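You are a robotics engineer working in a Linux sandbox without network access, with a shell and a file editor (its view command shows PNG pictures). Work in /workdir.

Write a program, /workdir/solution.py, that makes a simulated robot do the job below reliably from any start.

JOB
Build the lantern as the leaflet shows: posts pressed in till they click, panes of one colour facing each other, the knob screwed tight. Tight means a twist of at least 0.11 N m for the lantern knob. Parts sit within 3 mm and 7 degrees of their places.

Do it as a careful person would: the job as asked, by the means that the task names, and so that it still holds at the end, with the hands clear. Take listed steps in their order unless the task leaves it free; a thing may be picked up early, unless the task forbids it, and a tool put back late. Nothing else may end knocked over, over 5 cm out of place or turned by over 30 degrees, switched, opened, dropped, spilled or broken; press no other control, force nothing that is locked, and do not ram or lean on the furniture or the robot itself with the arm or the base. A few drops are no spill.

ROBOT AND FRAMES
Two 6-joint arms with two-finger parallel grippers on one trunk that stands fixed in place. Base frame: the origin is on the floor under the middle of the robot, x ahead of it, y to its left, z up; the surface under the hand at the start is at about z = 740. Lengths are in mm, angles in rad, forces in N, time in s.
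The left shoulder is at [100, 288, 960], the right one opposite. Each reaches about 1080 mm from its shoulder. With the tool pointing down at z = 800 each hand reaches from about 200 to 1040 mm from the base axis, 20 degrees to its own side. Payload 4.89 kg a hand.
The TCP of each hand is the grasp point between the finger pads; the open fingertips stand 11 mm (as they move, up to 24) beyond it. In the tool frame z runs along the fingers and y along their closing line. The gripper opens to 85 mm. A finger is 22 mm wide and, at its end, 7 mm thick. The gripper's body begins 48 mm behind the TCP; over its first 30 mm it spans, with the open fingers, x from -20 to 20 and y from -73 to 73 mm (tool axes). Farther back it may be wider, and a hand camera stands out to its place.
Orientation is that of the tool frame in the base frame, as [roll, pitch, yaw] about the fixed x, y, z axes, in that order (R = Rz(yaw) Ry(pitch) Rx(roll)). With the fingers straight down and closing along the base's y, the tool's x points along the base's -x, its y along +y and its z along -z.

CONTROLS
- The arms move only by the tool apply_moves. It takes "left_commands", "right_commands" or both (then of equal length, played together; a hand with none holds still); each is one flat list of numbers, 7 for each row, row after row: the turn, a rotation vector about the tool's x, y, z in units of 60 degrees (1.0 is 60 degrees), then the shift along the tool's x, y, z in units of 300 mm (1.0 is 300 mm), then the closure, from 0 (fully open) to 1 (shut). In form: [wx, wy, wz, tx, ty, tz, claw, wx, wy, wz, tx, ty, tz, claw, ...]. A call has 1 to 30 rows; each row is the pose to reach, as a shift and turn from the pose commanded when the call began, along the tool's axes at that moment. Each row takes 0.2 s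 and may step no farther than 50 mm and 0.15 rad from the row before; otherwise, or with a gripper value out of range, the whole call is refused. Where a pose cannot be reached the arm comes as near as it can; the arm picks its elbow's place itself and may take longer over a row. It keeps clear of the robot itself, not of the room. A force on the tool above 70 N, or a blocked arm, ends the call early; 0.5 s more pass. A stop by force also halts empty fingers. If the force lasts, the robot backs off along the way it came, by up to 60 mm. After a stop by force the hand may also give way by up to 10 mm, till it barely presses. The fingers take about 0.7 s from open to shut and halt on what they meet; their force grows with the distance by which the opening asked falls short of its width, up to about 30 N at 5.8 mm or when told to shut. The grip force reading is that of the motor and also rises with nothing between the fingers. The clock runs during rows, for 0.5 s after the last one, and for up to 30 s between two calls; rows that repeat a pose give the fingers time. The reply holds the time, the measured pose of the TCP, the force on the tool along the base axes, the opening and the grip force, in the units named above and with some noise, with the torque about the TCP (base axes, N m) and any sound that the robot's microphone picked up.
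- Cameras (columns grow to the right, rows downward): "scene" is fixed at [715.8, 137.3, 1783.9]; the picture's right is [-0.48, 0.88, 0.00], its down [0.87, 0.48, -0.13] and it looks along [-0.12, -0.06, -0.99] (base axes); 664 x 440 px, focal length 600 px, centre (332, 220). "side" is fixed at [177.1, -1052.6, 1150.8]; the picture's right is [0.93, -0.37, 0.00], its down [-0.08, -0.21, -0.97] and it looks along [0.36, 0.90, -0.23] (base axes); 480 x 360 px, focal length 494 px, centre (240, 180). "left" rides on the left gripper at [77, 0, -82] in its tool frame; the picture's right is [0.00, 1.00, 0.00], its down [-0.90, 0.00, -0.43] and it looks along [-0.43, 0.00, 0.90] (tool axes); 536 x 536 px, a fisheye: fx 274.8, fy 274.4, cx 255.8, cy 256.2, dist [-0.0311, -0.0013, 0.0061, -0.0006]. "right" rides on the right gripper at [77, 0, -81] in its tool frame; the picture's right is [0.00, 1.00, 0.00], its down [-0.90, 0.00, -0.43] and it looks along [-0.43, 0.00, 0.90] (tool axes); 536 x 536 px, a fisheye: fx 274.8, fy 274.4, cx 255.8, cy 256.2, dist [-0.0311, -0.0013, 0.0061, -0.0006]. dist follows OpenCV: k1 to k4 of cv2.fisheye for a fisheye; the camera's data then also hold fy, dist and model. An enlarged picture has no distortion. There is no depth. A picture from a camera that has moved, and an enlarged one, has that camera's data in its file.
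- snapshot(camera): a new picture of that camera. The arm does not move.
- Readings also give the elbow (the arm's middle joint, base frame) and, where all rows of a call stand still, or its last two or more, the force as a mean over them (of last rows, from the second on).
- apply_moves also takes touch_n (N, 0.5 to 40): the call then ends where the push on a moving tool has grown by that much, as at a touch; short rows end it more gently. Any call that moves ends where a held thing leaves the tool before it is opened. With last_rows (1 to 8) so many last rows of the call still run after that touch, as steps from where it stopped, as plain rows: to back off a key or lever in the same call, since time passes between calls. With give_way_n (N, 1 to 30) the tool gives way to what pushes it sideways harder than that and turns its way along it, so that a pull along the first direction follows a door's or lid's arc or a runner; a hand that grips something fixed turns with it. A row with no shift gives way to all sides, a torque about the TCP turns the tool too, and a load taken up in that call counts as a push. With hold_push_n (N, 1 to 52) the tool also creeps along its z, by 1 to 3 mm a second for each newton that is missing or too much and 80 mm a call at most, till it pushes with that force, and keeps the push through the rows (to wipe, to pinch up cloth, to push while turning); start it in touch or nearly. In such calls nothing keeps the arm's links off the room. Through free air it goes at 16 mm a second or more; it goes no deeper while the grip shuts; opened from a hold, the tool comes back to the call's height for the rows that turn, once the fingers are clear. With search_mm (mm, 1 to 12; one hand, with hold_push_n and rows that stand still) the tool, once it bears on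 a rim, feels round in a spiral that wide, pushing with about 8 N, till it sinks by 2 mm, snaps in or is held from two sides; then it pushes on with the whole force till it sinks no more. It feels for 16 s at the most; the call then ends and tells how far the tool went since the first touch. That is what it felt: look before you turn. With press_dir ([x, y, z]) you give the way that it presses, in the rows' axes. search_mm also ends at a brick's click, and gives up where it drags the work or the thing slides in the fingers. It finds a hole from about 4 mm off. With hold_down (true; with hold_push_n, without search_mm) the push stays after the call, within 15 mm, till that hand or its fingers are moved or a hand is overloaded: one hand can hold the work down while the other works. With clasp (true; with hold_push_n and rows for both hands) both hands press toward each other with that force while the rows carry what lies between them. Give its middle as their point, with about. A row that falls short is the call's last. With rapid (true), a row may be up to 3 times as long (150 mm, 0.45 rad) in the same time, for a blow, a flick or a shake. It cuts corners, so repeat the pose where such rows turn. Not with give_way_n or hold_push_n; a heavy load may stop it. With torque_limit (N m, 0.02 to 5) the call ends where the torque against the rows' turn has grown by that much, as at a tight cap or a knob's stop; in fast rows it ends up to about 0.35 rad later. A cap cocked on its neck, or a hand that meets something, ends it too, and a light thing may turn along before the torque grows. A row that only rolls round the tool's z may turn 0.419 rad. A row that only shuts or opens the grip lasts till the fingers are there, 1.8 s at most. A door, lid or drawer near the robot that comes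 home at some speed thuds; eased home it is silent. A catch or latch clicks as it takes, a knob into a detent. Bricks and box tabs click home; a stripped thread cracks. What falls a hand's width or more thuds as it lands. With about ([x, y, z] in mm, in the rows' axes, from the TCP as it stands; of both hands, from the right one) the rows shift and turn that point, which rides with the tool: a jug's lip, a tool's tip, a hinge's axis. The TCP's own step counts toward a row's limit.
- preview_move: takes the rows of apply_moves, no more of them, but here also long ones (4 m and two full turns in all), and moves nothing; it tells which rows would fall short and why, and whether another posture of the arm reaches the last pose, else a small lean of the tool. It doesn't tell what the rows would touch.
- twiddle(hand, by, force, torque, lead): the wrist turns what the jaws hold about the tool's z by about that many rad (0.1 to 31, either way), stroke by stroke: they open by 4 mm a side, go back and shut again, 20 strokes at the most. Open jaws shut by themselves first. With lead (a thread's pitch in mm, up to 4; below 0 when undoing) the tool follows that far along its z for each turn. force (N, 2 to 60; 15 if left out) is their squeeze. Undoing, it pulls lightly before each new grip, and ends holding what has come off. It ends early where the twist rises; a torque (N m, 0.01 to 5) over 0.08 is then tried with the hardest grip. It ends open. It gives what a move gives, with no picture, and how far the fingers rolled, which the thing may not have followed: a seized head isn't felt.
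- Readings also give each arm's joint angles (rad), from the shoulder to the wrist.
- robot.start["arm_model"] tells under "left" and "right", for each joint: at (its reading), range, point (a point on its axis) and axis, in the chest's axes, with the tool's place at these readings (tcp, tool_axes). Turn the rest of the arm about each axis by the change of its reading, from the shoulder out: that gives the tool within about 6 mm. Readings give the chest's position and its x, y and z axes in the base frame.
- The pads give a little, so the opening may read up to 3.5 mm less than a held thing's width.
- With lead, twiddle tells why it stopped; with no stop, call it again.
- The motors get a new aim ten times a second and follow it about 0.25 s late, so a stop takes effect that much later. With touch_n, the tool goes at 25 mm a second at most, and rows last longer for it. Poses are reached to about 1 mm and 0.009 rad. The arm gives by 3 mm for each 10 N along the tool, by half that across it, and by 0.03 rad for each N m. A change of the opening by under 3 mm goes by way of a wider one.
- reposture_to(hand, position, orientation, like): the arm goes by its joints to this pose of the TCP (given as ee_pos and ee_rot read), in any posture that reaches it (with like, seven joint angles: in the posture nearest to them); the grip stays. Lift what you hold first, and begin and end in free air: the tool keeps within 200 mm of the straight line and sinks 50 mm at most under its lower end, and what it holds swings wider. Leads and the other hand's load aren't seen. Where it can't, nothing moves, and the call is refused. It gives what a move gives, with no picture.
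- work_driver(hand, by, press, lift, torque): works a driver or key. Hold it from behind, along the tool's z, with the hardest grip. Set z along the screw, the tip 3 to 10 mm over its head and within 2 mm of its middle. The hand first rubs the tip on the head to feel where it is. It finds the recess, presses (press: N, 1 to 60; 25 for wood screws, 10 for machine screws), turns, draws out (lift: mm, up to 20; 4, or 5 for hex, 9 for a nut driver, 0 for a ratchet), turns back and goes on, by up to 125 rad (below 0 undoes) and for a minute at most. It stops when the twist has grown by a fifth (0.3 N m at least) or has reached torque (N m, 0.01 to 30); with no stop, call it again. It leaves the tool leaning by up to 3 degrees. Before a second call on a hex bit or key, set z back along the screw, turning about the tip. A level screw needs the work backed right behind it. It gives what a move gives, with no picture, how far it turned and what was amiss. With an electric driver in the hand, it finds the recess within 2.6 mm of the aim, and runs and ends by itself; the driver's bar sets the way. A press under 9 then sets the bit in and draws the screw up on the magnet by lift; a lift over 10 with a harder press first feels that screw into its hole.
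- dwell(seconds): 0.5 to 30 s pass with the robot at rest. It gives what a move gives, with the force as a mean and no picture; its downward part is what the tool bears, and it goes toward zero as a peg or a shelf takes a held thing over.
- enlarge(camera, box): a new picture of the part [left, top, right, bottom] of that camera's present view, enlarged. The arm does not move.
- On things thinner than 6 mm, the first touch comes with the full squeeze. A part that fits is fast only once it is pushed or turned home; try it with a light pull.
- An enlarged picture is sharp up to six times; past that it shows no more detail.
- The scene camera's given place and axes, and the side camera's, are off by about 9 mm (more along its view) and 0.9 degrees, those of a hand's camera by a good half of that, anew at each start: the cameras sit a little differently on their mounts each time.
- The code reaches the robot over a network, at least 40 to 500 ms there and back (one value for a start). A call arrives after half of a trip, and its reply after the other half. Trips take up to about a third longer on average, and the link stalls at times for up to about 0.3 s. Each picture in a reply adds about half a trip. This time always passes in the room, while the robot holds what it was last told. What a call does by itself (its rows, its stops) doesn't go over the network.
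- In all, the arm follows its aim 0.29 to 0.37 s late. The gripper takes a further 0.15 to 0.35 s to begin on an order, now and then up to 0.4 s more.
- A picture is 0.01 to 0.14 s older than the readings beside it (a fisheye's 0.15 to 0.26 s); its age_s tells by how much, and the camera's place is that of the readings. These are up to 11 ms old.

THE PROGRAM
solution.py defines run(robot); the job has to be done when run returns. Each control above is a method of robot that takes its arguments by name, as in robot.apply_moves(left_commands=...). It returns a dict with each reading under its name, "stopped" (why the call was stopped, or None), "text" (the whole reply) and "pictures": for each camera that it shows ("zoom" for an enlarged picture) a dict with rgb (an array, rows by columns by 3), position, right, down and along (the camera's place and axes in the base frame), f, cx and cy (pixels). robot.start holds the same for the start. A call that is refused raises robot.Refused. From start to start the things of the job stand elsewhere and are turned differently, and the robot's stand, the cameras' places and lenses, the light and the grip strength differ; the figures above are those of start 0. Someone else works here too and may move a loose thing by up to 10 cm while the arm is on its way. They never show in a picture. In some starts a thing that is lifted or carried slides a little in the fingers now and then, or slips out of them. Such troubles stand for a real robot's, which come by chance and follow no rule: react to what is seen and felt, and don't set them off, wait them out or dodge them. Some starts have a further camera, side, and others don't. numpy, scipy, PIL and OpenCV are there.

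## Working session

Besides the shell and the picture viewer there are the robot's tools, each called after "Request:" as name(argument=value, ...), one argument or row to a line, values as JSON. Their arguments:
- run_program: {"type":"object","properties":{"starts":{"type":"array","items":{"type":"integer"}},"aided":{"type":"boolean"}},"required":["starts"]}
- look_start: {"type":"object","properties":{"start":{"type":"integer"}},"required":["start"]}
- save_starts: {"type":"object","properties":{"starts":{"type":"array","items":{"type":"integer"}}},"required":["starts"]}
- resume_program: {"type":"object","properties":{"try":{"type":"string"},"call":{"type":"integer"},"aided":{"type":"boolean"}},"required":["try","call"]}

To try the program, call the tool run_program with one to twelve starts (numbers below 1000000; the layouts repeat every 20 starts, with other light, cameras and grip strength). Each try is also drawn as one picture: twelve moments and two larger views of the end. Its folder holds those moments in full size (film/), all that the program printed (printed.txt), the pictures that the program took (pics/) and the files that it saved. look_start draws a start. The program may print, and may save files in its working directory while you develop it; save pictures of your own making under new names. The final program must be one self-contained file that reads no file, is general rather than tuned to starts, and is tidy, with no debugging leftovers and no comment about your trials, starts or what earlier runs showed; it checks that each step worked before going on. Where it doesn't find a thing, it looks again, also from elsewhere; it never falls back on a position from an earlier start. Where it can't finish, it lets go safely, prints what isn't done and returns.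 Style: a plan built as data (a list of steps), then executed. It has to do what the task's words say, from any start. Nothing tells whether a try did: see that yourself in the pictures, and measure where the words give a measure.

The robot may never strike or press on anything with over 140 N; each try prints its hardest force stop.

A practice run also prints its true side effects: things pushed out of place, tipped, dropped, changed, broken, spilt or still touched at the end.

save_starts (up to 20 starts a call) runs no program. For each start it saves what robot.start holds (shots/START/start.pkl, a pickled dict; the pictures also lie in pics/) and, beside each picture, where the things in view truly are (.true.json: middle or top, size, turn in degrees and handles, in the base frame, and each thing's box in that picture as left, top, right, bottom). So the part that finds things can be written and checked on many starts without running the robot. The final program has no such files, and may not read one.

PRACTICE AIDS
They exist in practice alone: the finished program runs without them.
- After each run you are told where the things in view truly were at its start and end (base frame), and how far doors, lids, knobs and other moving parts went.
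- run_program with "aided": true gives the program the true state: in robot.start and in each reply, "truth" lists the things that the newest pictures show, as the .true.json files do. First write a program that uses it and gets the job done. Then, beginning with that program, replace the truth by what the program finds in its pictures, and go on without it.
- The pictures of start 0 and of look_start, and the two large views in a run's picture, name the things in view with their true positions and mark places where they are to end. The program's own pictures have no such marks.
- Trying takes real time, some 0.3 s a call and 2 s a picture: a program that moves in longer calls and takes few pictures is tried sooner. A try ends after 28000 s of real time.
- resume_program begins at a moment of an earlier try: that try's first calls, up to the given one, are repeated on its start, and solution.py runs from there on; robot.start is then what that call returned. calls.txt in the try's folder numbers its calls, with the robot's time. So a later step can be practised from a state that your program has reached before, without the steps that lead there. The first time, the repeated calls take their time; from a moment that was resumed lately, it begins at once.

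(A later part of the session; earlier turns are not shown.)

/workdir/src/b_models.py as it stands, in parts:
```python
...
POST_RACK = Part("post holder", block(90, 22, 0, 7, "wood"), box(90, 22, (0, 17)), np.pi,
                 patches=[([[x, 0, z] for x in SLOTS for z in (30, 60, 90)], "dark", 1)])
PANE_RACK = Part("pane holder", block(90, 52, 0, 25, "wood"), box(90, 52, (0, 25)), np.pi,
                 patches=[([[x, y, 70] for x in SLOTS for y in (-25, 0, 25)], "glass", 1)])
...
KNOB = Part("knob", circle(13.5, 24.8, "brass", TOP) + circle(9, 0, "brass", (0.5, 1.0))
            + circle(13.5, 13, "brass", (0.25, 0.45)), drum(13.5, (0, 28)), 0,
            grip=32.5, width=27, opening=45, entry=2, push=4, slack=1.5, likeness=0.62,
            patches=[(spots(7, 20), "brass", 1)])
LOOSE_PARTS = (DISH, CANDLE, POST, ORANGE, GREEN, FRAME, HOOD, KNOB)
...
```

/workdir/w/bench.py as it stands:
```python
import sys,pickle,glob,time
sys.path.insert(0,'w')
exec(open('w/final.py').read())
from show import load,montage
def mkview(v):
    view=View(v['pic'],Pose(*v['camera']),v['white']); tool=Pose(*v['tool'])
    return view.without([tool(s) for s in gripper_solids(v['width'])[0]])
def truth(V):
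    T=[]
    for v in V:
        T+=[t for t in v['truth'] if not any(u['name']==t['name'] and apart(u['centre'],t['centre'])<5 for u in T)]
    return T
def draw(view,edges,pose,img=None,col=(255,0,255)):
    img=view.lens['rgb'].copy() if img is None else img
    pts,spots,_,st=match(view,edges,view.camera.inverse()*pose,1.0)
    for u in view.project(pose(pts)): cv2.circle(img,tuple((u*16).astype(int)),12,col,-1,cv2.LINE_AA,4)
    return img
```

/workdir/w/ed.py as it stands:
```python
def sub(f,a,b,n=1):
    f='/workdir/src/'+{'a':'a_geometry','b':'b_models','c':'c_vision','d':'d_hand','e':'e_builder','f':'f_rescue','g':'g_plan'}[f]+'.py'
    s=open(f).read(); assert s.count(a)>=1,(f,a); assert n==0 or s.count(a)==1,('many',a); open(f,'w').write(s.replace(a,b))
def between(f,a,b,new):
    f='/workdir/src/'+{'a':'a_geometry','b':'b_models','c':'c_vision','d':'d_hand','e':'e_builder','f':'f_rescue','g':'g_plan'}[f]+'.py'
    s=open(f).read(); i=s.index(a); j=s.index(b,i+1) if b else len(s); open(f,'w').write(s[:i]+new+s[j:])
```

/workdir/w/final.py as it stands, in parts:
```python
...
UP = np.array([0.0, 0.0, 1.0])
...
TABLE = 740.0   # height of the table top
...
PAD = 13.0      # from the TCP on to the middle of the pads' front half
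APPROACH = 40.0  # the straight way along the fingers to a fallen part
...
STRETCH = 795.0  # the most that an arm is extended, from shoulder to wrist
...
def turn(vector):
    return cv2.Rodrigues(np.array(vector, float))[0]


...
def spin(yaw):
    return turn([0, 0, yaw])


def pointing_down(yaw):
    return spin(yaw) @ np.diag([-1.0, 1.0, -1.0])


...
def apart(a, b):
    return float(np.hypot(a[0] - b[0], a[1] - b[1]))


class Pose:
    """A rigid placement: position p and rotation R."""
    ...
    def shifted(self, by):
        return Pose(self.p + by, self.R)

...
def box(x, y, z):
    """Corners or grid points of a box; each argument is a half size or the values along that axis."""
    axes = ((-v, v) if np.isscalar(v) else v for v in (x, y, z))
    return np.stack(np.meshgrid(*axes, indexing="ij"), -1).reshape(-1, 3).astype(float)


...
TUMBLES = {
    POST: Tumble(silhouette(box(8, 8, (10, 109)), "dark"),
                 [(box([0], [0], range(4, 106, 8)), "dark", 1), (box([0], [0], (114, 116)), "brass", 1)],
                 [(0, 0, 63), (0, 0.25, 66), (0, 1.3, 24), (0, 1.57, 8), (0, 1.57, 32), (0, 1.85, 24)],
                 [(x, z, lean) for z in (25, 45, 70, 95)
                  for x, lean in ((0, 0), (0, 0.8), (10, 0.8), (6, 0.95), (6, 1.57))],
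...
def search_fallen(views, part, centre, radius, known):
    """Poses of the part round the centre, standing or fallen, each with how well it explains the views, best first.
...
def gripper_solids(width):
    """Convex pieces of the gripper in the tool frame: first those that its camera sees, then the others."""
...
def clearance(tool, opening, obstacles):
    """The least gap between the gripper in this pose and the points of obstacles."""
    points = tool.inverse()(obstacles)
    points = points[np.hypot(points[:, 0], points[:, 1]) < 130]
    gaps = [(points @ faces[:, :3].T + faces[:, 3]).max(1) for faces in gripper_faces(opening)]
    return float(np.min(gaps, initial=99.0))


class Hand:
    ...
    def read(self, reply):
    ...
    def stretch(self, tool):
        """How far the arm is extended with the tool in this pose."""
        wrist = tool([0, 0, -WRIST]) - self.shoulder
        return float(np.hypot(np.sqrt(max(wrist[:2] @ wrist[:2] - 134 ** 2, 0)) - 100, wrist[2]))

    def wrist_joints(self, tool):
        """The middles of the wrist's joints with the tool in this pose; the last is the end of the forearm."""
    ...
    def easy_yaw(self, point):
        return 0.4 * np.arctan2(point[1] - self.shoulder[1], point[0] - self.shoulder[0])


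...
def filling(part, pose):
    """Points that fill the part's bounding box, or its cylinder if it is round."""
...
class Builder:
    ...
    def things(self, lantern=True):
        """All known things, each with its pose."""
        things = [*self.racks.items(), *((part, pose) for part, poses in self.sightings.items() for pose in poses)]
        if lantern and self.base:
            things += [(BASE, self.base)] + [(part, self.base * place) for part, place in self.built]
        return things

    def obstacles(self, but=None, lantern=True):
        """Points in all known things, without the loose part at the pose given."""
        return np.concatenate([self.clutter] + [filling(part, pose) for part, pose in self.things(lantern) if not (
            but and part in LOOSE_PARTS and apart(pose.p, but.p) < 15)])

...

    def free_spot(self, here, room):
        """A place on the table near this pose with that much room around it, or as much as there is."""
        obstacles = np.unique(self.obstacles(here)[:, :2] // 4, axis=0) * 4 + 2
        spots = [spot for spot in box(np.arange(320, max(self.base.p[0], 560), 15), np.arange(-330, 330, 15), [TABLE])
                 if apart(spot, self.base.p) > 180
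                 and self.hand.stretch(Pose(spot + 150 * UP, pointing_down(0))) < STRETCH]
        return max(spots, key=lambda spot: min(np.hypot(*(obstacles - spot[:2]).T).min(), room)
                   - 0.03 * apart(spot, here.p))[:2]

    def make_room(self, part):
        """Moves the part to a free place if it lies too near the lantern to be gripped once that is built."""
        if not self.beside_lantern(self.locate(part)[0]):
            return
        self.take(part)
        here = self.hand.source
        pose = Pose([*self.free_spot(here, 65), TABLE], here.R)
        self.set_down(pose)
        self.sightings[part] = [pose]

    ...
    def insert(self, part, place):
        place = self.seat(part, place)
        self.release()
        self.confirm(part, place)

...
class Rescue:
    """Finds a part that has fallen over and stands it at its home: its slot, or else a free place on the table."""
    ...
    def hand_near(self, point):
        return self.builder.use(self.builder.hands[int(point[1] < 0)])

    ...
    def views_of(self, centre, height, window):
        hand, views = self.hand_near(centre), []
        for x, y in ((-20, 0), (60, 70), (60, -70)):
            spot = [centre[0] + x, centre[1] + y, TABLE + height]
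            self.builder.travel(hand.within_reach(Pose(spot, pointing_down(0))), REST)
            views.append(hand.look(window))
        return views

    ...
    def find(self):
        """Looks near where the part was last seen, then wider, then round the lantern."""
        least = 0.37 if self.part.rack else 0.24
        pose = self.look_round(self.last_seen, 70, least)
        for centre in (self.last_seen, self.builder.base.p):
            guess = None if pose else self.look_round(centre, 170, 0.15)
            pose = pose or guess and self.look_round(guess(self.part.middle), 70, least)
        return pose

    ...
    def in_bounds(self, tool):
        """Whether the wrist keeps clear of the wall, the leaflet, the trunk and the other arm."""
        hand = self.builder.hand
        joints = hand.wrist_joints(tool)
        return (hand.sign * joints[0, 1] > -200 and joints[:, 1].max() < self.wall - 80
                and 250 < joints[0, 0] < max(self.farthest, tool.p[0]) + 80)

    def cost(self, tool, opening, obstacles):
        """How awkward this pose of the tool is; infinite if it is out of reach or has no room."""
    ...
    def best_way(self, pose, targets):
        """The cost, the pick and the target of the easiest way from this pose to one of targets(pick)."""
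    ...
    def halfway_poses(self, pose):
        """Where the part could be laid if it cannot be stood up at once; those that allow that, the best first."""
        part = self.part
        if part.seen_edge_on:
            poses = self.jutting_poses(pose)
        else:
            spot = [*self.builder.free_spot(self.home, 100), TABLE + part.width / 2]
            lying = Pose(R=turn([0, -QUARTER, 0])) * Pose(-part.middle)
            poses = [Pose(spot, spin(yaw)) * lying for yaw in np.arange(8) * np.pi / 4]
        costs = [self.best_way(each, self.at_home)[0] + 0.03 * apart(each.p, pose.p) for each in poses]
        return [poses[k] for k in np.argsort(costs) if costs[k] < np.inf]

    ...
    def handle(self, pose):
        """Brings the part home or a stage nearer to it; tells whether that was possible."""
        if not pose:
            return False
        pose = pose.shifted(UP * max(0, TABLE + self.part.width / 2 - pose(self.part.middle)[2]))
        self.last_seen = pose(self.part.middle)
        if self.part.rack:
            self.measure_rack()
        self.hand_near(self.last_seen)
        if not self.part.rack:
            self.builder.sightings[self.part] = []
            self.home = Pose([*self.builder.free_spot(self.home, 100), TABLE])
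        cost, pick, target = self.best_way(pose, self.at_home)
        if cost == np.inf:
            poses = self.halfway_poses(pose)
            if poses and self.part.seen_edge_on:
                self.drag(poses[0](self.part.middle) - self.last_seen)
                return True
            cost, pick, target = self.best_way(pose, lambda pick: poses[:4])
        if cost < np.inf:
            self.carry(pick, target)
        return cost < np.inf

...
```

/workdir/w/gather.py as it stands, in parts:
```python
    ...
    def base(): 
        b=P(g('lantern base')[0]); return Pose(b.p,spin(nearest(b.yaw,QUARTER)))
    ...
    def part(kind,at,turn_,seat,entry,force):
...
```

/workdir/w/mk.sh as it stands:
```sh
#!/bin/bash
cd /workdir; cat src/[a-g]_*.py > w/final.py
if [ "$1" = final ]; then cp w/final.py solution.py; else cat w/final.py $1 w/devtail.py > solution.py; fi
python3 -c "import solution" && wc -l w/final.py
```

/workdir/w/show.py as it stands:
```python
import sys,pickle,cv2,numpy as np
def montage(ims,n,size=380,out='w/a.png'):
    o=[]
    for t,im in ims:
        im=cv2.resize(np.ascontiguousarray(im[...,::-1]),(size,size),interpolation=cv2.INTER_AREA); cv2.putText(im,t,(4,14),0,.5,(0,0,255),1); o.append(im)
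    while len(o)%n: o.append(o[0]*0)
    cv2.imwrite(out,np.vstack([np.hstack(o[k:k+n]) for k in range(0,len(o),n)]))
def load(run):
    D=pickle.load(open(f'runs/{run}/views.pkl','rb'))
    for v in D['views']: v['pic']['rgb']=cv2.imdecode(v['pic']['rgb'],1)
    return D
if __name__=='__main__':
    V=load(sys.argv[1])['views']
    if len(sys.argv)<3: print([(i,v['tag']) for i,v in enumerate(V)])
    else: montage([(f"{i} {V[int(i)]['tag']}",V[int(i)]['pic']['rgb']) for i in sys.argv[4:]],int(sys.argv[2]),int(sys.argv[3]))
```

Request:
run_program(
  starts=[112,111,107,114,115,116],
  aided=true,
)

```text
start 112: the program ran to its end; ended at 1094 s after 564 calls; force stops 0; side effects: lantern knob on the floor; picture: runs/039_start112/film.png
truly, at the start (base frame, mm): lantern base middle [478.0, -74.0, 755.0], turned 80.0 degrees; candle dish middle [316.0, 42.0, 748.0], turned 24.0 degrees; beeswax candle middle [597.0, -116.0, 769.0], turned 81.0 degrees; orange pane middle [468.0, 238.0, 794.0], turned -109.0 degrees; orange pane middle [555.0, 208.0, 794.0], turned -109.0 degrees; green pane middle [511.0, 223.0, 794.0], turned -109.0 degrees; green pane middle [598.0, 194.0, 794.0], turned -109.0 degrees; lantern frame middle [526.0, -272.0, 746.0], turned 36.0 degrees; lantern hood middle [358.0, -353.0, 769.0], turned 168.0 degrees; lantern post middle [518.0, 59.0, 806.0], turned -94.0 degrees; lantern post middle [564.0, 55.0, 806.0], turned -94.0 degrees; lantern post middle [610.0, 52.0, 806.0], turned -94.0 degrees; lantern post middle [656.0, 48.0, 806.0], turned -94.0 degrees; lantern knob middle [340.0, -58.0, 754.0], turned -156.0 degrees; lantern leaflet middle [800.0, -128.0, 873.0], turned -88.0 degrees; pane holder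 middle [533.0, 216.0, 752.0], turned -19.0 degrees
truly, at the end (base frame, mm): lantern base middle [477.0, -73.0, 755.0], turned 80.0 degrees; candle dish middle [477.0, -72.0, 774.0], turned -6.0 degrees; beeswax candle middle [476.0, -72.0, 799.0], turned 48.0 degrees; orange pane middle [525.0, -81.0, 815.0], turned 80.0 degrees; orange pane middle [430.0, -64.0, 815.0], turned 80.0 degrees; green pane middle [468.0, -121.0, 815.0], turned 170.0 degrees; green pane middle [485.0, -25.0, 815.0], turned 170.0 degrees; lantern frame middle [477.0, -72.0, 873.0], turned -10.0 degrees; lantern hood middle [476.0, -72.0, 900.0], turned 170.0 degrees; lantern post middle [516.0, -128.0, 816.0], turned -100.0 degrees; lantern post middle [533.0, -34.0, 816.0], turned -100.0 degrees; lantern post middle [422.0, -112.0, 816.0], turned -100.0 degrees; lantern post middle [438.0, -17.0, 816.0], turned -100.0 degrees; lantern knob middle [425.0, -192.0, 14.0], turned 86.0 degrees; carousel vane middle [484.0, -473.0, 763.0], turned 90.0 degrees; carousel vane middle [436.0, -473.0, 763.0], turned 90.0 degrees
set the hood into the frame: the hood is not between the fingers
drop knob 0: the knob slipped out of the fingers
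drop knob 0: the knob is not in sight
drop knob 0: the knob is not in sight
drop knob 0: the knob is not in sight
Not done: drop knob 0; drop knob 1; drop knob 2; drop knob 3; screw the knob tight

start 111: the program ran to its end; ended at 1741 s after 934 calls; force stops 0; side effects: none; picture: runs/039_start111/film.png
truly, at the start (base frame, mm): lantern base middle [653.0, 43.0, 755.0], turned 1.0 degrees; candle dish middle [534.0, -1.0, 748.0], turned -27.0 degrees; beeswax candle middle [411.0, -257.0, 769.0], turned 57.0 degrees; orange pane middle [606.0, 281.0, 794.0], turned -67.0 degrees; orange pane middle [690.0, 318.0, 794.0], turned -67.0 degrees; green pane middle [648.0, 300.0, 794.0], turned -67.0 degrees; green pane middle [733.0, 336.0, 794.0], turned -67.0 degrees; lantern frame middle [695.0, -189.0, 746.0], turned -175.0 degrees; lantern hood middle [457.0, 138.0, 769.0], turned -36.0 degrees; lantern post middle [563.0, 176.0, 806.0], turned -90.0 degrees; lantern post middle [609.0, 175.0, 806.0], turned -90.0 degrees; lantern post middle [655.0, 175.0, 806.0], turned -90.0 degrees; lantern post middle [701.0, 175.0, 806.0], turned -90.0 degrees; lantern knob middle [397.0, -82.0, 754.0], turned 140.0 degrees; carousel vane middle [536.0, -373.0, 763.0], turned 90.0 degrees; carousel vane middle [584.0, -373.0, 763.0], turned 90.0 degrees
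truly, at the end (base frame, mm): lantern base middle [652.0, 43.0, 755.0], turned 2.0 degrees; candle dish middle [653.0, 43.0, 774.0], turned -5.0 degrees; beeswax candle middle [652.0, 43.0, 799.0], turned 38.0 degrees; orange pane middle [700.0, 44.0, 815.0], turned -88.0 degrees; orange pane middle [604.0, 41.0, 815.0], turned -88.0 degrees; green pane middle [653.0, -6.0, 815.0], turned 2.0 degrees; green pane middle [651.0, 91.0, 815.0], turned 1.0 degrees; lantern frame middle [653.0, 43.0, 873.0], turned -178.0 degrees; lantern hood middle [653.0, 43.0, 900.0], turned 2.0 degrees; lantern post middle [701.0, -4.0, 816.0], turned -89.0 degrees; lantern post middle [699.0, 92.0, 816.0], turned -88.0 degrees; lantern post middle [605.0, -6.0, 816.0], turned -89.0 degrees; lantern post middle [603.0, 90.0, 816.0], turned -88.0 degrees; lantern knob middle [507.0, 120.0, 754.0], turned -175.0 degrees; carousel vane middle [488.0, -373.0, 763.0], turned 90.0 degrees; carousel vane middle [536.0, -373.0, 763.0], turned 90.0 degrees
drop knob 0: the knob slipped out of the fingers
OK knob 0
drop knob 1: the knob slipped out of the fingers
drop knob 1: the knob is not in sight
drop knob 1: the knob is not in sight
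drop knob 1: the knob is not in sight
Not done: drop knob 1; drop knob 2; drop knob 3; screw the knob tight

start 107: the program ran to its end; ended at 1413 s after 833 calls; force stops 0; side effects: lantern knob was dropped, not set down; picture: runs/039_start107/film.png
truly, at the start (base frame, mm): lantern base middle [339.0, 250.0, 755.0], turned 96.0 degrees; candle dish middle [530.0, -56.0, 748.0], turned 59.0 degrees; beeswax candle middle [374.0, -62.0, 769.0], turned -47.0 degrees; orange pane middle [476.0, 218.0, 794.0], turned -80.0 degrees; orange pane middle [566.0, 235.0, 794.0], turned -80.0 degrees; green pane middle [521.0, 227.0, 794.0], turned -80.0 degrees; green pane middle [611.0, 243.0, 794.0], turned -80.0 degrees; lantern frame middle [617.0, -223.0, 746.0], turned 166.0 degrees; lantern hood middle [367.0, -174.0, 769.0], turned -61.0 degrees; lantern post middle [505.0, 70.0, 806.0], turned -74.0 degrees; lantern post middle [549.0, 83.0, 806.0], turned -74.0 degrees; lantern post middle [593.0, 96.0, 806.0], turned -74.0 degrees; lantern post middle [637.0, 109.0, 806.0], turned -74.0 degrees; lantern knob middle [477.0, -248.0, 754.0], turned 29.0 degrees; pane holder middle [544.0, 231.0, 752.0], turned 10.0 degrees; post holder middle [571.0, 90.0, 748.0], turned 16.0 degrees
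truly, at the end (base frame, mm): lantern base middle [339.0, 249.0, 755.0], turned 97.0 degrees; candle dish middle [338.0, 249.0, 774.0], turned 86.0 degrees; beeswax candle middle [338.0, 250.0, 799.0], turned 0.0 degrees; orange pane middle [386.0, 255.0, 815.0], turned -83.0 degrees; orange pane middle [291.0, 243.0, 815.0], turned -83.0 degrees; green pane middle [344.0, 201.0, 815.0], turned 7.0 degrees; green pane middle [332.0, 297.0, 815.0], turned 7.0 degrees; lantern frame middle [339.0, 249.0, 873.0], turned -173.0 degrees; lantern hood middle [339.0, 249.0, 900.0], turned 8.0 degrees; lantern post middle [392.0, 207.0, 816.0], turned -83.0 degrees; lantern post middle [380.0, 303.0, 816.0], turned -82.0 degrees; lantern post middle [297.0, 196.0, 816.0], turned -83.0 degrees; lantern post middle [285.0, 291.0, 816.0], turned -83.0 degrees; lantern knob middle [343.0, 39.0, 754.0], turned -135.0 degrees; carousel vane middle [484.0, -423.0, 763.0], turned 90.0 degrees; carousel vane middle [436.0, -423.0, 763.0], turned 90.0 degrees
drop knob 0: the knob slipped out of the fingers
OK knob 0
drop knob 1: the knob slipped out of the fingers
OK knob 1
drop knob 2: the knob slipped out of the fingers
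drop knob 2: the knob is not in sight
drop knob 2: the knob is not in sight
drop knob 2: the knob is not in sight
Not done: drop knob 2; drop knob 3; screw the knob tight

start 114: the program ran to its end; ended at 1474 s after 810 calls; force stops 0; side effects: lantern knob was dropped, not set down; picture: runs/039_start114/film.png
truly, at the start (base frame, mm): lantern base middle [612.0, -79.0, 755.0], turned -8.0 degrees; candle dish middle [392.0, -69.0, 748.0], turned -39.0 degrees; beeswax candle middle [370.0, -202.0, 769.0], turned -125.0 degrees; orange pane middle [340.0, 186.0, 794.0], turned -78.0 degrees; orange pane middle [430.0, 205.0, 794.0], turned -78.0 degrees; green pane middle [385.0, 196.0, 794.0], turned -78.0 degrees; green pane middle [475.0, 215.0, 794.0], turned -78.0 degrees; lantern frame middle [608.0, -304.0, 746.0], turned 12.0 degrees; lantern hood middle [413.0, -366.0, 769.0], turned 97.0 degrees; lantern post middle [517.0, 43.0, 806.0], turned -84.0 degrees; lantern post middle [563.0, 48.0, 806.0], turned -84.0 degrees; lantern post middle [608.0, 53.0, 806.0], turned -84.0 degrees; lantern post middle [654.0, 58.0, 806.0], turned -84.0 degrees; lantern knob middle [453.0, -182.0, 754.0], turned -120.0 degrees; lantern leaflet middle [823.0, -61.0, 873.0], turned -89.0 degrees; pane holder middle [407.0, 201.0, 752.0], turned 12.0 degrees
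truly, at the end (base frame, mm): lantern base middle [611.0, -78.0, 755.0], turned -9.0 degrees; candle dish middle [611.0, -77.0, 774.0], turned -67.0 degrees; beeswax candle middle [610.0, -77.0, 799.0], turned -154.0 degrees; orange pane middle [564.0, -70.0, 815.0], turned -99.0 degrees; orange pane middle [659.0, -85.0, 815.0], turned -99.0 degrees; green pane middle [618.0, -30.0, 815.0], turned 171.0 degrees; green pane middle [604.0, -126.0, 815.0], turned -9.0 degrees; lantern frame middle [611.0, -77.0, 873.0], turned -9.0 degrees; lantern hood middle [610.0, -77.0, 900.0], turned 81.0 degrees; lantern post middle [652.0, -133.0, 816.0], turned -99.0 degrees; lantern post middle [666.0, -38.0, 816.0], turned -99.0 degrees; lantern post middle [557.0, -118.0, 816.0], turned -99.0 degrees; lantern post middle [571.0, -23.0, 816.0], turned -99.0 degrees; lantern knob middle [547.0, -112.0, 893.0], turned -47.0 degrees; carousel vane middle [484.0, -473.0, 763.0], turned 90.0 degrees; carousel vane middle [436.0, -473.0, 763.0], turned 90.0 degrees
drop knob 0: the knob slipped out of the fingers
OK knob 0
drop knob 1: the knob slipped out of the fingers
OK knob 1
drop knob 2: the knob slipped out of the fingers
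OK knob 2
drop knob 3: the knob slipped out of the fingers
drop knob 3: the knob is not in sight
drop knob 3: the knob is not in sight
drop knob 3: the knob is not in sight
Not done: drop knob 3; screw the knob tight

start 115: the program ran to its end; ended at 1458 s after 733 calls; force stops 0; side effects: none; picture: runs/039_start115/film.png
truly, at the start (base frame, mm): lantern base middle [709.0, 23.0, 755.0], turned -91.0 degrees; candle dish middle [521.0, 77.0, 748.0], turned -17.0 degrees; beeswax candle middle [469.0, -58.0, 769.0], turned 63.0 degrees; orange pane middle [507.0, 313.0, 794.0], turned -83.0 degrees; orange pane middle [599.0, 324.0, 794.0], turned -83.0 degrees; green pane middle [553.0, 318.0, 794.0], turned -83.0 degrees; green pane middle [645.0, 329.0, 794.0], turned -83.0 degrees; lantern frame middle [764.0, -204.0, 746.0], turned -83.0 degrees; lantern hood middle [555.0, -20.0, 769.0], turned 179.0 degrees; lantern post middle [589.0, 162.0, 806.0], turned -73.0 degrees; lantern post middle [633.0, 175.0, 806.0], turned -73.0 degrees; lantern post middle [677.0, 189.0, 806.0], turned -73.0 degrees; lantern post middle [721.0, 203.0, 806.0], turned -73.0 degrees; lantern knob middle [595.0, -284.0, 754.0], turned 167.0 degrees; pane holder middle [576.0, 321.0, 752.0], turned 7.0 degrees; post holder middle [655.0, 182.0, 748.0], turned 17.0 degrees
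truly, at the end (base frame, mm): lantern base middle [709.0, 25.0, 755.0], turned -91.0 degrees; candle dish middle [708.0, 25.0, 774.0], turned -98.0 degrees; beeswax candle middle [708.0, 25.0, 799.0], turned 41.0 degrees; orange pane middle [661.0, 25.0, 815.0], turned -91.0 degrees; orange pane middle [757.0, 23.0, 815.0], turned -91.0 degrees; green pane middle [708.0, -24.0, 815.0], turned -1.0 degrees; green pane middle [710.0, 72.0, 815.0], turned -1.0 degrees; lantern frame middle [710.0, 25.0, 873.0], turned -91.0 degrees; lantern hood middle [710.0, 26.0, 900.0], turned 179.0 degrees; lantern post middle [756.0, -24.0, 816.0], turned -91.0 degrees; lantern post middle [758.0, 72.0, 816.0], turned -92.0 degrees; lantern post middle [660.0, -23.0, 816.0], turned -92.0 degrees; lantern post middle [662.0, 73.0, 816.0], turned -91.0 degrees; lantern knob middle [615.0, -10.0, 752.0], turned 159.0 degrees; carousel vane middle [538.0, -373.0, 763.0], turned 90.0 degrees; carousel vane middle [586.0, -373.0, 763.0], turned 90.0 degrees
drop knob 0: the knob slipped out of the fingers
drop knob 0: the knob is not in sight
drop knob 0: the knob is not in sight
drop knob 0: the knob is not in sight
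Not done: drop knob 0; drop knob 1; drop knob 2; drop knob 3; screw the knob tight

start 116: the program ran to its end; ended at 1793 s after 1011 calls; force stops 0; side effects: lantern knob was dropped, not set down; picture: runs/039_start116/film.png
truly, at the start (base frame, mm): lantern base middle [736.0, -7.0, 755.0], turned -41.0 degrees; candle dish middle [467.0, 25.0, 748.0], turned -38.0 degrees; beeswax candle middle [560.0, -81.0, 769.0], turned 147.0 degrees; orange pane middle [549.0, 220.0, 794.0], turned -79.0 degrees; orange pane middle [640.0, 238.0, 794.0], turned -79.0 degrees; green pane middle [595.0, 229.0, 794.0], turned -79.0 degrees; green pane middle [685.0, 247.0, 794.0], turned -79.0 degrees; lantern frame middle [758.0, -244.0, 746.0], turned -110.0 degrees; lantern hood middle [573.0, -183.0, 769.0], turned 122.0 degrees; lantern post middle [599.0, 125.0, 806.0], turned -90.0 degrees; lantern post middle [645.0, 125.0, 806.0], turned -90.0 degrees; lantern post middle [691.0, 125.0, 806.0], turned -90.0 degrees; lantern post middle [737.0, 125.0, 806.0], turned -90.0 degrees; lantern knob middle [453.0, -170.0, 754.0], turned -85.0 degrees; pane holder middle [617.0, 234.0, 752.0], turned 11.0 degrees; post holder middle [668.0, 125.0, 748.0], turned 0.0 degrees
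truly, at the end (base frame, mm): lantern base middle [736.0, -5.0, 755.0], turned -41.0 degrees; candle dish middle [736.0, -4.0, 774.0], turned -59.0 degrees; beeswax candle middle [735.0, -4.0, 799.0], turned 167.0 degrees; orange pane middle [773.0, -36.0, 815.0], turned 49.0 degrees; orange pane middle [699.0, 27.0, 815.0], turned 49.0 degrees; green pane middle [704.0, -41.0, 815.0], turned -41.0 degrees; green pane middle [767.0, 32.0, 815.0], turned -41.0 degrees; lantern frame middle [736.0, -4.0, 873.0], turned -41.0 degrees; lantern hood middle [735.0, -4.0, 900.0], turned 139.0 degrees; lantern post middle [741.0, -72.0, 816.0], turned -131.0 degrees; lantern post middle [803.0, 0.0, 816.0], turned -131.0 degrees; lantern post middle [668.0, -10.0, 816.0], turned -131.0 degrees; lantern post middle [730.0, 63.0, 816.0], turned -131.0 degrees; lantern knob middle [445.0, -352.0, 752.0], turned -27.0 degrees; carousel vane middle [538.0, -423.0, 763.0], turned 90.0 degrees; carousel vane middle [586.0, -423.0, 763.0], turned 90.0 degrees
drop knob 0: the knob slipped out of the fingers
OK knob 0
drop knob 1: the knob slipped out of the fingers
OK knob 1
drop knob 2: the knob slipped out of the fingers
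OK knob 2
drop knob 3: the knob slipped out of the fingers
drop knob 3: the knob is not in sight
drop knob 3: the knob is not in sight
drop knob 3: the knob is not in sight
Not done: drop knob 3; screw the knob tight
```

```bash
cd /workdir; f(){ sed -n "/^drop knob $2/,\$p" runs/039_start$1/log.txt | grep -v -E "^     [a-z]" | sed 's/  */ /g' | cut -c1-170 | awk '{print} /rescue over/{exit}'; echo; }; f 111 1; f 107 2; f 115 0; f 116 3; f 114 3; for r in 111 107 114 116; do echo $r; grep -E "carry|OK knob|standing" runs/039_start$r/log.txt | sed 's/  */ /g' | cut -c1-170; done
```

```text
drop knob 1 (#435 t=884.8)
 look left v121 q0.82 [456.7 -75.3 740.0 y-20.1] true(+0.3 +0.3 +0.0 y-8.9 t0)
 #444 903.0 apply_moves [652.9, 43.3, 1018.2] F [-0.4, 0.2, 0.4] w 35.1 ['heard: thud, thud']
!! drop knob 1: the knob slipped out of the fingers
 look right v124 q0.25 MISS [456.8 -75.2 740.0 y-20.1]
 search r70 v127
 search r170 v130
 search r170 v133 | q0.39 [508. 119. 754.] t180 true([-1. 1. 0.] t180)
 search r70 v136 | q0.41 [507. 120. 754.] t180 true([ 0. -0. 0.] t180)
 rescue over # 523

drop knob 2 (#435 t=870.0)
 look left v123 q0.89 [382.5 103.2 740.0 y-20.1] true(+0.5 -0.2 +0.0 y+34.1 t0)
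 #444 890.2 apply_moves [338.8, 249.2, 1017.4] F [0.2, -0.1, 0.5] w 35.2 ['heard: thud, thud']
!! drop knob 2: the knob slipped out of the fingers
 look left v126 q0.45 MISS [382.7 103.1 740.0 y-20.1]
 search r70 v129 | q0.54 [343. 39. 754.] t180 true([0. 0. 0.] t180)
 rescue over # 495

drop knob 0 (#303 t=630.5)
 look right v93 q0.88 [596.2 -283.1 740.0 y40.1] true(-1.2 -0.9 +0.0 y+36.9 t0)
 #313 655.1 apply_moves [701.6, 0.3, 1018.5] F [0.3, 0.3, -0.4] w 35.1 ['heard: thud']
!! drop knob 0: the knob slipped out of the fingers
 look right v96 q0.24 MISS [596.3 -282.8 740.0 y40.1]
 search r70 v99
 search r170 v102
 search r170 v105 | q0.28 [615. -10. 752.] t71 true([-0. 0. 0.] t71)
 search r70 v108 | q0.32 [616. -9. 752.] t71 true([-1. -1. 0.] t71)
 rescue over # 388

drop knob 3 (#742 t=1261.3)
 look left v180 q0.85 [574.8 -89.8 740.0 y-20.1] true(+0.2 -0.2 +0.0 y+14.1 t0)
 #752 1280.1 apply_moves [733.5, -3.7, 1016.8] F [-0.2, -0.1, -0.4] w 35.2 ['heard: thud']
!! drop knob 3: the knob slipped out of the fingers
 look right v183 q0.16 MISS [575.1 -89.9 740.0 y-20.1]
 search r70 v186
 search r170 v189
 search r170 v192
 rescue over # 783

drop knob 3 (#579 t=958.7)
 look right v138 q0.89 [455.4 -179.5 740.0 y20.1] true(-0.4 -0.5 +0.0 y-12.1 t0)
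!! drop knob 3: the knob slipped out of the fingers
 look right v141 q0.25 MISS [455.8 -179.0 740.0 y20.1]
 search r70 v144
 search r170 v147
 search r170 v150
 rescue over # 620

111
 carry #368 cost 3.0 open 43 tip 0.00 at [ 0. -0. 18.] tool [687.5 -112.8 767.1 y42.4] lean 0.33 -> [455.0 -89.0 753.5 y-90.0] tilt 1.57 tool [455.0 -71.0 766.5 y90.0]
 carry #400 cost 3.8 open 43 tip 0.00 at [ 5. 0. 19.] tool [461.4 -58.0 767.8 y91.3] lean 0.77 -> [455.0 -75.0 740.0 y-90.0] tilt 0.00 tool [455.0 -89.3 768.1 y90.0]
!! OK knob 0
107
!! OK knob 0
!! OK knob 1
114
!! OK knob 0
 carry #454 cost 4.0 open 43 tip 0.00 at [ 5. -0. 10.] tool [461.1 -118.8 767.2 y-83.0] lean 0.78 -> [430.1 -170.1 753.5 y135.0] tilt 1.57 tool [430.6 -170.6 767.7 y-45.0
 carry #487 cost 3.7 open 43 tip 0.00 at [ 5. 0. 19.] tool [455.9 -196.4 767.8 y-43.9] lean 0.77 -> [440.0 -180.0 740.0 y150.0] tilt 0.00 tool [427.6 -172.8 768.1 y-30.0]
!! OK knob 1
!! OK knob 2
116
 carry #398 cost 3.7 open 43 tip 0.00 at [ 5. 0. 10.] tool [550.4 -223.2 767.2 y-62.3] lean 0.78 -> [455.0 -194.0 753.5 y-90.0] tilt 1.57 tool [455.0 -193.2 767.7 y-90.0]
 carry #433 cost 3.7 open 43 tip 0.00 at [ 5. 0. 19.] tool [452.8 -166.5 767.8 y89.3] lean 0.77 -> [455.0 -180.0 740.0 y-120.0] tilt 0.00 tool [447.8 -192.4 768.1 y60.0]
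!! OK knob 0
 carry #567 cost 4.0 open 43 tip 0.00 at [ 5. 0. 10.] tool [651.5 -81.4 767.2 y85.9] lean 0.78 -> [455.0 -166.0 753.5 y90.0] tilt 1.57 tool [455.0 -166.8 767.7 y90.0]
 carry #600 cost 3.6 open 43 tip 0.00 at [ 5. 0. 19.] tool [456.5 -192.3 767.8 y-90.4] lean 0.77 -> [455.0 -180.0 740.0 y-120.0] tilt 0.00 tool [447.8 -192.4 768.1 y60.0]
!! OK knob 1
!! OK knob 2
```

```bash
cd /workdir && cat > w/t53.py <<'E'
exec(open('w/bench.py').read())
import re
P={p.name:p for p in LOOSE_PARTS}
def mock(run,i,racks):
    V=load(run)['views']; v=V[i]
    B=Builder.__new__(Builder); B.hands=[]
    for side,sign in (('left',1),('right',-1)):
        h=Hand.__new__(Hand); h.side,h.sign=side,sign; h.shoulder=np.array([100,288.*sign,960]); h.reaches=lambda g:True; B.hands.append(h)
    B.base=Pose(*v['base']); B.built=[(P[n],Pose(*q)) for n,q in v['built']]; B.sightings={p:[] for p in LOOSE_PARTS}
    B.racks={k:Pose([x,y,TABLE],spin(np.radians(a))) for k,(x,y,a) in zip((POST_RACK,PANE_RACK),racks)}; B.clutter=np.zeros((0,3))
    name,centre,radius,known=v['fallen']
    pose=search_fallen([mkview(u) for u in V[i-2:i+1]],KNOB,centre,radius,known)[0][0]
    R=Rescue.__new__(Rescue); R.builder,R.part,R.tried,R.wall=B,KNOB,[],600
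    R.obstacles=B.obstacles(); R.farthest=max(filling(*t)[:,0].max() for t in B.things())
    R.last_seen=pose(KNOB.middle); B.hand=B.hands[int(R.last_seen[1]<0)]
    return B,R,pose
CASES=(('039_start111',136,((632,175,0),(669,309,23)),(457,-75)),('039_start107',129,((571,90,16),(544,231,10)),(383,103)),('039_start115',108,((655,182,17),(576,321,7)),(596,-283)))
if __name__=='__main__':
  for run,i,racks,home in CASES:
    B,R,pose=mock(run,i,racks)
    R.home=Pose([*B.free_spot(Pose([*home,TABLE]),100),TABLE])
    picks=list(R.picks(pose)); hw=R.halfway_poses(pose)
    print(run,R.last_seen.round(),'home',R.home.p,'picks',[(round(p.cost,1),round(np.pi-p.entering.tilt,2),round(np.degrees(p.entering.yaw))) for p in picks][:30],'direct',R.best_way(pose,R.at_home)[0],'halfway',[(h(KNOB.middle).round().tolist(),round(np.degrees(np.arctan2(h.R[1,2],h.R[0,2])))) for h in hw])
    print('  first4',R.best_way(pose,lambda p:hw[:4])[0],'all',R.best_way(pose,lambda p:hw)[0])
E
python3 w/t53.py
```

```text
039_start111 [507. 120. 754.] home [455. -75. 740.] picks [(np.float64(3.8), 0.78, 64), (np.float64(4.0), 0.78, -116), (np.float64(4.0), 0.78, 34), (np.float64(4.2), 0.78, 4), (np.float64(4.0), 0.78, -26), (np.float64(3.6), 0.78, -56), (np.float64(4.2), 0.78, -86), (np.float64(4.4), 0.78, 94), (np.float64(4.6), 0.78, -116), (np.float64(4.3), 0.78, 64), (np.float64(6.0), 0.78, 34), (np.float64(4.4), 0.78, 94), (np.float64(4.2), 0.78, -86)] direct inf halfway [([455.0, -75.0, 754.0], 90), ([455.0, -75.0, 754.0], 0), ([455.0, -75.0, 754.0], 135)]
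  first4 inf all inf
039_start107 [343.  39. 754.] home [380.  60. 740.] picks [(np.float64(4.3), 0.78, 23), (np.float64(4.1), 0.78, -7), (np.float64(4.2), 0.78, -37), (np.float64(4.7), 0.78, 113), (np.float64(4.3), 0.78, -67), (np.float64(4.4), 0.78, 83), (np.float64(4.3), 0.78, -97)] direct inf halfway [([380.0, 60.0, 754.0], 45), ([380.0, 60.0, 754.0], 0), ([380.0, 60.0, 754.0], -45), ([380.0, 60.0, 754.0], -90)]
  first4 inf all inf
039_start115 [616.  -9. 752.] home [ 590. -285.  740.] picks [] direct inf halfway [([590.0, -285.0, 754.0], -135), ([590.0, -285.0, 754.0], -90), ([590.0, -285.0, 754.0], 0), ([590.0, -285.0, 754.0], 180), ([590.0, -285.0, 754.0], -45), ([590.0, -285.0, 754.0], 45), ([590.0, -285.0, 754.0], 90), ([590.0, -285.0, 754.0], 135)]
  first4 inf all inf
```

```bash
cd /workdir && python3 - <<'E'
import sys
sys.path.insert(0,'w')
from ed import *
between('e','    def free_spot(','    def make_room(','''    def free_spot(self, point, room):
        """A place on the table near this point with that much room around it, or as much as there is."""
        obstacles = np.unique(self.obstacles()[:, :2] // 4, axis=0) * 4 + 2
        spots = [spot for spot in box(np.arange(320, max(self.base.p[0], 560), 15), np.arange(-330, 330, 15), [TABLE])
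                 if apart(spot, self.base.p) > 180
                 and self.hand.stretch(Pose(spot + 150 * UP, pointing_down(0))) < STRETCH]
        return max(spots, key=lambda spot: min(np.hypot(*(obstacles - spot[:2]).T).min(), room)
                   - 0.03 * apart(spot, point))

''')
sub('e','''        pose = Pose([*self.free_spot(here, 65), TABLE], here.R)
''','''        pose = Pose(self.free_spot(here.p, 65), here.R)
''')
sub('e','''        here = self.hand.source
''','''        here, self.sightings[part] = self.hand.source, []
''')
sub('f','''            spot = [*self.builder.free_spot(self.home, 100), TABLE + part.width / 2]
''','''            spot = self.builder.free_spot(self.home.p, 100) + part.width / 2 * UP
''')
sub('f','''        self.hand_near(self.last_seen)
        if not self.part.rack:
            self.builder.sightings[self.part] = []
            self.home = Pose([*self.builder.free_spot(self.home, 100), TABLE])
''','''        hand = self.hand_near(self.last_seen)
        if not self.part.rack:
            self.builder.sightings[self.part] = []
            self.home = Pose(self.builder.free_spot([500, 200 * hand.sign], 100))
''')
sub('f','''        return [poses[k] for k in np.argsort(costs) if costs[k] < np.inf]''','''        upside_down = not part.rack and pose.R[2, 2] < -0.5  # then any way of lying is a step forward
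        return [poses[k] for k in np.argsort(costs) if costs[k] < np.inf or upside_down]''')
sub('f','''lambda pick: poses[:4])''','''lambda pick: poses[:4 if self.part.rack else 8])''')
sub('f','''            spot = [centre[0] + x, centre[1] + y, TABLE + height]
''','''            spot = [np.clip(centre[0] + x, 280, self.farthest), centre[1] + y, TABLE + height]
''')
sub('f','''        """Looks near where the part was last seen, then wider, then round the lantern."""''','''        """Looks near where the part was last seen, then wider, then round the lantern, then all over the front."""''')
sub('f','''        for centre in (self.last_seen, self.builder.base.p):
''','''        for centre in (self.last_seen, self.builder.base.p, *box([430], (-270, 0, 270), [TABLE])):
''')
E
w/mk.sh; awk 'length>120' w/final.py
cat > w/t54.py <<'E'
exec(open('w/t53.py').read().replace("__name__=='__main__'","0"))
import multiprocessing as mp
def solve(B,R,pose,depth=0):
    got=[]
    R.carry=lambda pick,target:got.append(target); B.use=lambda h:setattr(B,'hand',h) or h
    R.home=Pose([400,0,TABLE])
    for n in range(1,5):
        if not R.handle(pose): return 'stuck%d'%n
        pose=got[-1]
        if pose.tilt<.1: return 'ok%d'%n
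    return 'loop'
def work(k,holds):
    TUMBLES[KNOB].holds=holds
    out=[]; rng=np.random.default_rng(5)
    for run,i,racks,home in CASES:
        B,R,pose=mock(run,i,racks); res=[solve(B,R,pose)]
        while len(res)<13:
            _,pitch,h=TUMBLES[KNOB].lies[rng.integers(1,5)]
            p=B.base.p+spin(rng.uniform(0,6.28))@[rng.uniform(85,220),0,h]; yaw=rng.uniform(0,6.28)
            if p[0]<280 or p[0]>B.base.p[0]+90 or np.hypot(*(R.obstacles-p)[:,:2].T).min()<16: continue
            r=solve(B,R,Pose(p,spin(yaw)@turn([0,pitch,0]))*Pose(-KNOB.middle))
            res.append(r if r.startswith('ok') else f"{r}(t{np.degrees(pitch):.0f} gap{np.hypot(*(R.obstacles-p)[:,:2].T).min():.0f} {p[:2].round()})")
        print(k,run,*res,flush=True)
H=[[(5, 19, 0.8), (0, 18, 1.57), (5, 10, 2.36)],[(3,20,.4),(5, 19, 0.8),(3,18,1.2), (0, 18, 1.57),(3,15,1.95), (5, 10, 2.36),(3,12,2.75)]]
ps=[mp.Process(target=work,args=a) for a in enumerate(H)]; [p.start() for p in ps]; [p.join() for p in ps]
E
time timeout 560 python3 w/t54.py
```

```text
1594 w/final.py
0 039_start111 ok2 stuck1(t157 gap81 [ 707. -102.]) ok2 ok2 stuck1(t90 gap25 [732. -42.]) ok2 ok3 ok1 stuck1(t180 gap21 [571. 218.]) ok2 stuck1(t90 gap21 [664. 228.]) stuck1(t157 gap68 [593. -92.]) stuck1(t157 gap27 [515. 178.])
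1 039_start111 ok2 stuck1(t157 gap81 [ 707. -102.]) ok2 ok2 stuck1(t90 gap25 [732. -42.]) ok2 ok3 ok1 stuck1(t180 gap21 [571. 218.]) ok2 stuck1(t90 gap21 [664. 228.]) stuck1(t157 gap68 [593. -92.]) stuck1(t157 gap27 [515. 178.])
0 039_start107 ok3 ok1 ok3 stuck1(t157 gap55 [418. 135.]) ok3 ok1 ok3 ok1 ok2 ok3 stuck1(t157 gap24 [425. 277.]) stuck1(t157 gap93 [340. 409.]) ok3
1 039_start107 ok3 ok1 ok3 stuck1(t157 gap55 [418. 135.]) ok3 ok1 ok3 ok1 ok2 ok3 stuck1(t157 gap24 [425. 277.]) stuck1(t157 gap93 [340. 409.]) ok3
0 039_start115 stuck1 stuck1(t180 gap18 [794.  52.]) ok1 ok2 ok1 stuck1(t71 gap27 [566. 109.]) ok3 stuck1(t157 gap18 [738. -56.]) ok2 stuck1(t90 gap61 [ 741. -100.]) ok3 stuck1(t157 gap47 [751. -86.]) ok2
1 039_start115 stuck1 stuck1(t180 gap18 [794.  52.]) ok1 ok2 ok1 stuck1(t71 gap27 [566. 109.]) ok3 stuck1(t157 gap18 [738. -56.]) ok2 ok2 ok3 stuck1(t157 gap47 [751. -86.]) ok2
real	3m4.584s
user	5m16.562s
sys	0m0.583s
```

```bash
cd /workdir && cat > w/t55.py <<'E'
exec(open('w/t53.py').read().replace("__name__=='__main__'","0"))
def why(B,R,pose):
    hand=B.hand=B.hands[int(pose(KNOB.middle)[1]<0)]
    pose = pose.shifted(UP * max(0, TABLE + 13.5 - pose(KNOB.middle)[2]))
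    own=filling(KNOB,pose); print('pose',pose(KNOB.middle).round(),round(np.degrees(pose.tilt)),'dir',round(np.degrees(np.arctan2(pose.R[1,2],pose.R[0,2]))),'picks',len(list(R.picks(pose))))
    for yaw,(x,z,lean),roll in product(KNOB.turns,TUMBLES[KNOB].holds,(0,np.pi)):
        tool=pose*Pose(R=spin(yaw))*Pose([x,0,z],turn([0,lean,0])@pointing_down(roll))*Pose([0,0,-PAD]); before=tool*Pose([0,0,-APPROACH])
        if np.pi-tool.tilt>1.1 or abs(tool.R[2,1])>.3: continue
        j=hand.wrist_joints(before); pitch=np.arcsin((j[0,2]-j[1,2])/100.001)
        floor=min(tool(s)[:,2].min() for ss in gripper_solids(43) for s in ss)-TABLE+4
        print(f"  turn{np.degrees(yaw):.0f} hold{lean} roll{roll:.0f} lean{np.pi-tool.tilt:.2f} twist{abs(tool.yaw-hand.easy_yaw(tool.p)):.1f} pitch{pitch:.2f} stretch{hand.stretch(before.shifted(100*UP)):.0f} inb{R.in_bounds(before)} room{clearance(tool,43,R.obstacles):.1f}/{clearance(before,43,R.obstacles):.1f} own{clearance(tool,43,own):.1f} floor{floor:.1f} cost{R.cost(tool,43,np.r_[R.obstacles,own]):.1f}")
B,R,pose=mock(*CASES[2][:3]); why(B,R,pose)
B,R,pose=mock(*CASES[0][:3])
for yaw in (0,2,4): why(B,R,Pose([593,-92,756],spin(yaw)@turn([0,2.74,0]))*Pose(-KNOB.middle))
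E
python3 w/t55.py
```

```text
pose [616.  -9. 754.] 71 dir -73 picks 0
  turn180 hold0.8 roll0 lean0.44 twist1.7 pitch-0.12 stretch490 inbTrue room-18.1/-11.9 own8.3 floor10.1 costinf
  turn180 hold0.8 roll3 lean0.44 twist1.5 pitch-0.12 stretch490 inbTrue room-18.1/-11.9 own8.3 floor10.1 costinf
  turn180 hold1.57 roll0 lean0.33 twist1.7 pitch-0.04 stretch526 inbTrue room-11.7/-16.2 own8.3 floor5.9 costinf
  turn180 hold1.57 roll3 lean0.33 twist1.5 pitch-0.04 stretch526 inbTrue room-11.7/-16.2 own8.3 floor5.9 costinf
pose [593. -92. 756.] 157 dir 0 picks 2
  turn150 hold2.36 roll0 lean0.47 twist2.8 pitch-0.39 stretch564 inbTrue room-18.9/-17.9 own8.0 floor5.8 costinf
  turn150 hold2.36 roll3 lean0.47 twist0.3 pitch-0.39 stretch564 inbTrue room-18.9/-17.9 own8.0 floor5.8 costinf
  turn180 hold2.36 roll0 lean0.38 twist3.3 pitch-0.38 stretch551 inbTrue room8.5/4.4 own8.3 floor12.3 costinf
  turn180 hold2.36 roll3 lean0.38 twist0.1 pitch-0.38 stretch551 inbTrue room8.5/4.4 own8.3 floor12.3 cost2.9
  turn210 hold2.36 roll0 lean0.47 twist2.5 pitch-0.33 stretch498 inbTrue room25.8/39.1 own8.0 floor5.8 costinf
  turn210 hold2.36 roll3 lean0.47 twist0.6 pitch-0.33 stretch498 inbTrue room25.8/39.1 own8.0 floor5.8 cost2.7
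pose [593. -92. 756.] 157 dir 115 picks 1
  turn150 hold2.36 roll0 lean0.47 twist0.8 pitch0.42 stretch347 inbTrue room8.0/11.6 own8.0 floor5.8 cost2.8
  turn150 hold2.36 roll3 lean0.47 twist2.3 pitch0.42 stretch347 inbTrue room8.0/11.6 own8.0 floor5.8 costinf
  turn180 hold2.36 roll0 lean0.38 twist1.3 pitch0.04 stretch455 inbTrue room-10.2/-12.7 own8.3 floor12.3 costinf
  turn180 hold2.36 roll3 lean0.38 twist1.8 pitch0.04 stretch455 inbTrue room-10.2/-12.7 own8.3 floor12.3 costinf
  turn210 hold2.36 roll0 lean0.47 twist1.8 pitch-0.34 stretch550 inbTrue room-24.8/-25.9 own8.0 floor5.8 costinf
  turn210 hold2.36 roll3 lean0.47 twist1.4 pitch-0.34 stretch550 inbTrue room-24.8/-25.9 own8.0 floor5.8 costinf
pose [593. -92. 756.] 157 dir -131 picks 4
  turn150 hold2.36 roll0 lean0.47 twist1.2 pitch-0.16 stretch435 inbTrue room41.7/57.3 own8.0 floor5.8 cost2.7
  turn150 hold2.36 roll3 lean0.47 twist1.9 pitch-0.16 stretch435 inbTrue room18.1/55.3 own8.0 floor5.8 cost2.9
  turn180 hold2.36 roll0 lean0.38 twist0.7 pitch0.24 stretch359 inbTrue room29.9/45.4 own8.3 floor12.3 cost2.1
  turn180 hold2.36 roll3 lean0.38 twist2.4 pitch0.24 stretch359 inbTrue room12.6/42.4 own8.3 floor12.3 costinf
  turn210 hold2.36 roll0 lean0.47 twist0.2 pitch0.46 stretch330 inbTrue room24.2/28.3 own8.0 floor5.8 cost2.7
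  turn210 hold2.36 roll3 lean0.47 twist2.9 pitch0.46 stretch330 inbTrue room13.0/26.7 own8.0 floor5.8 costinf
```

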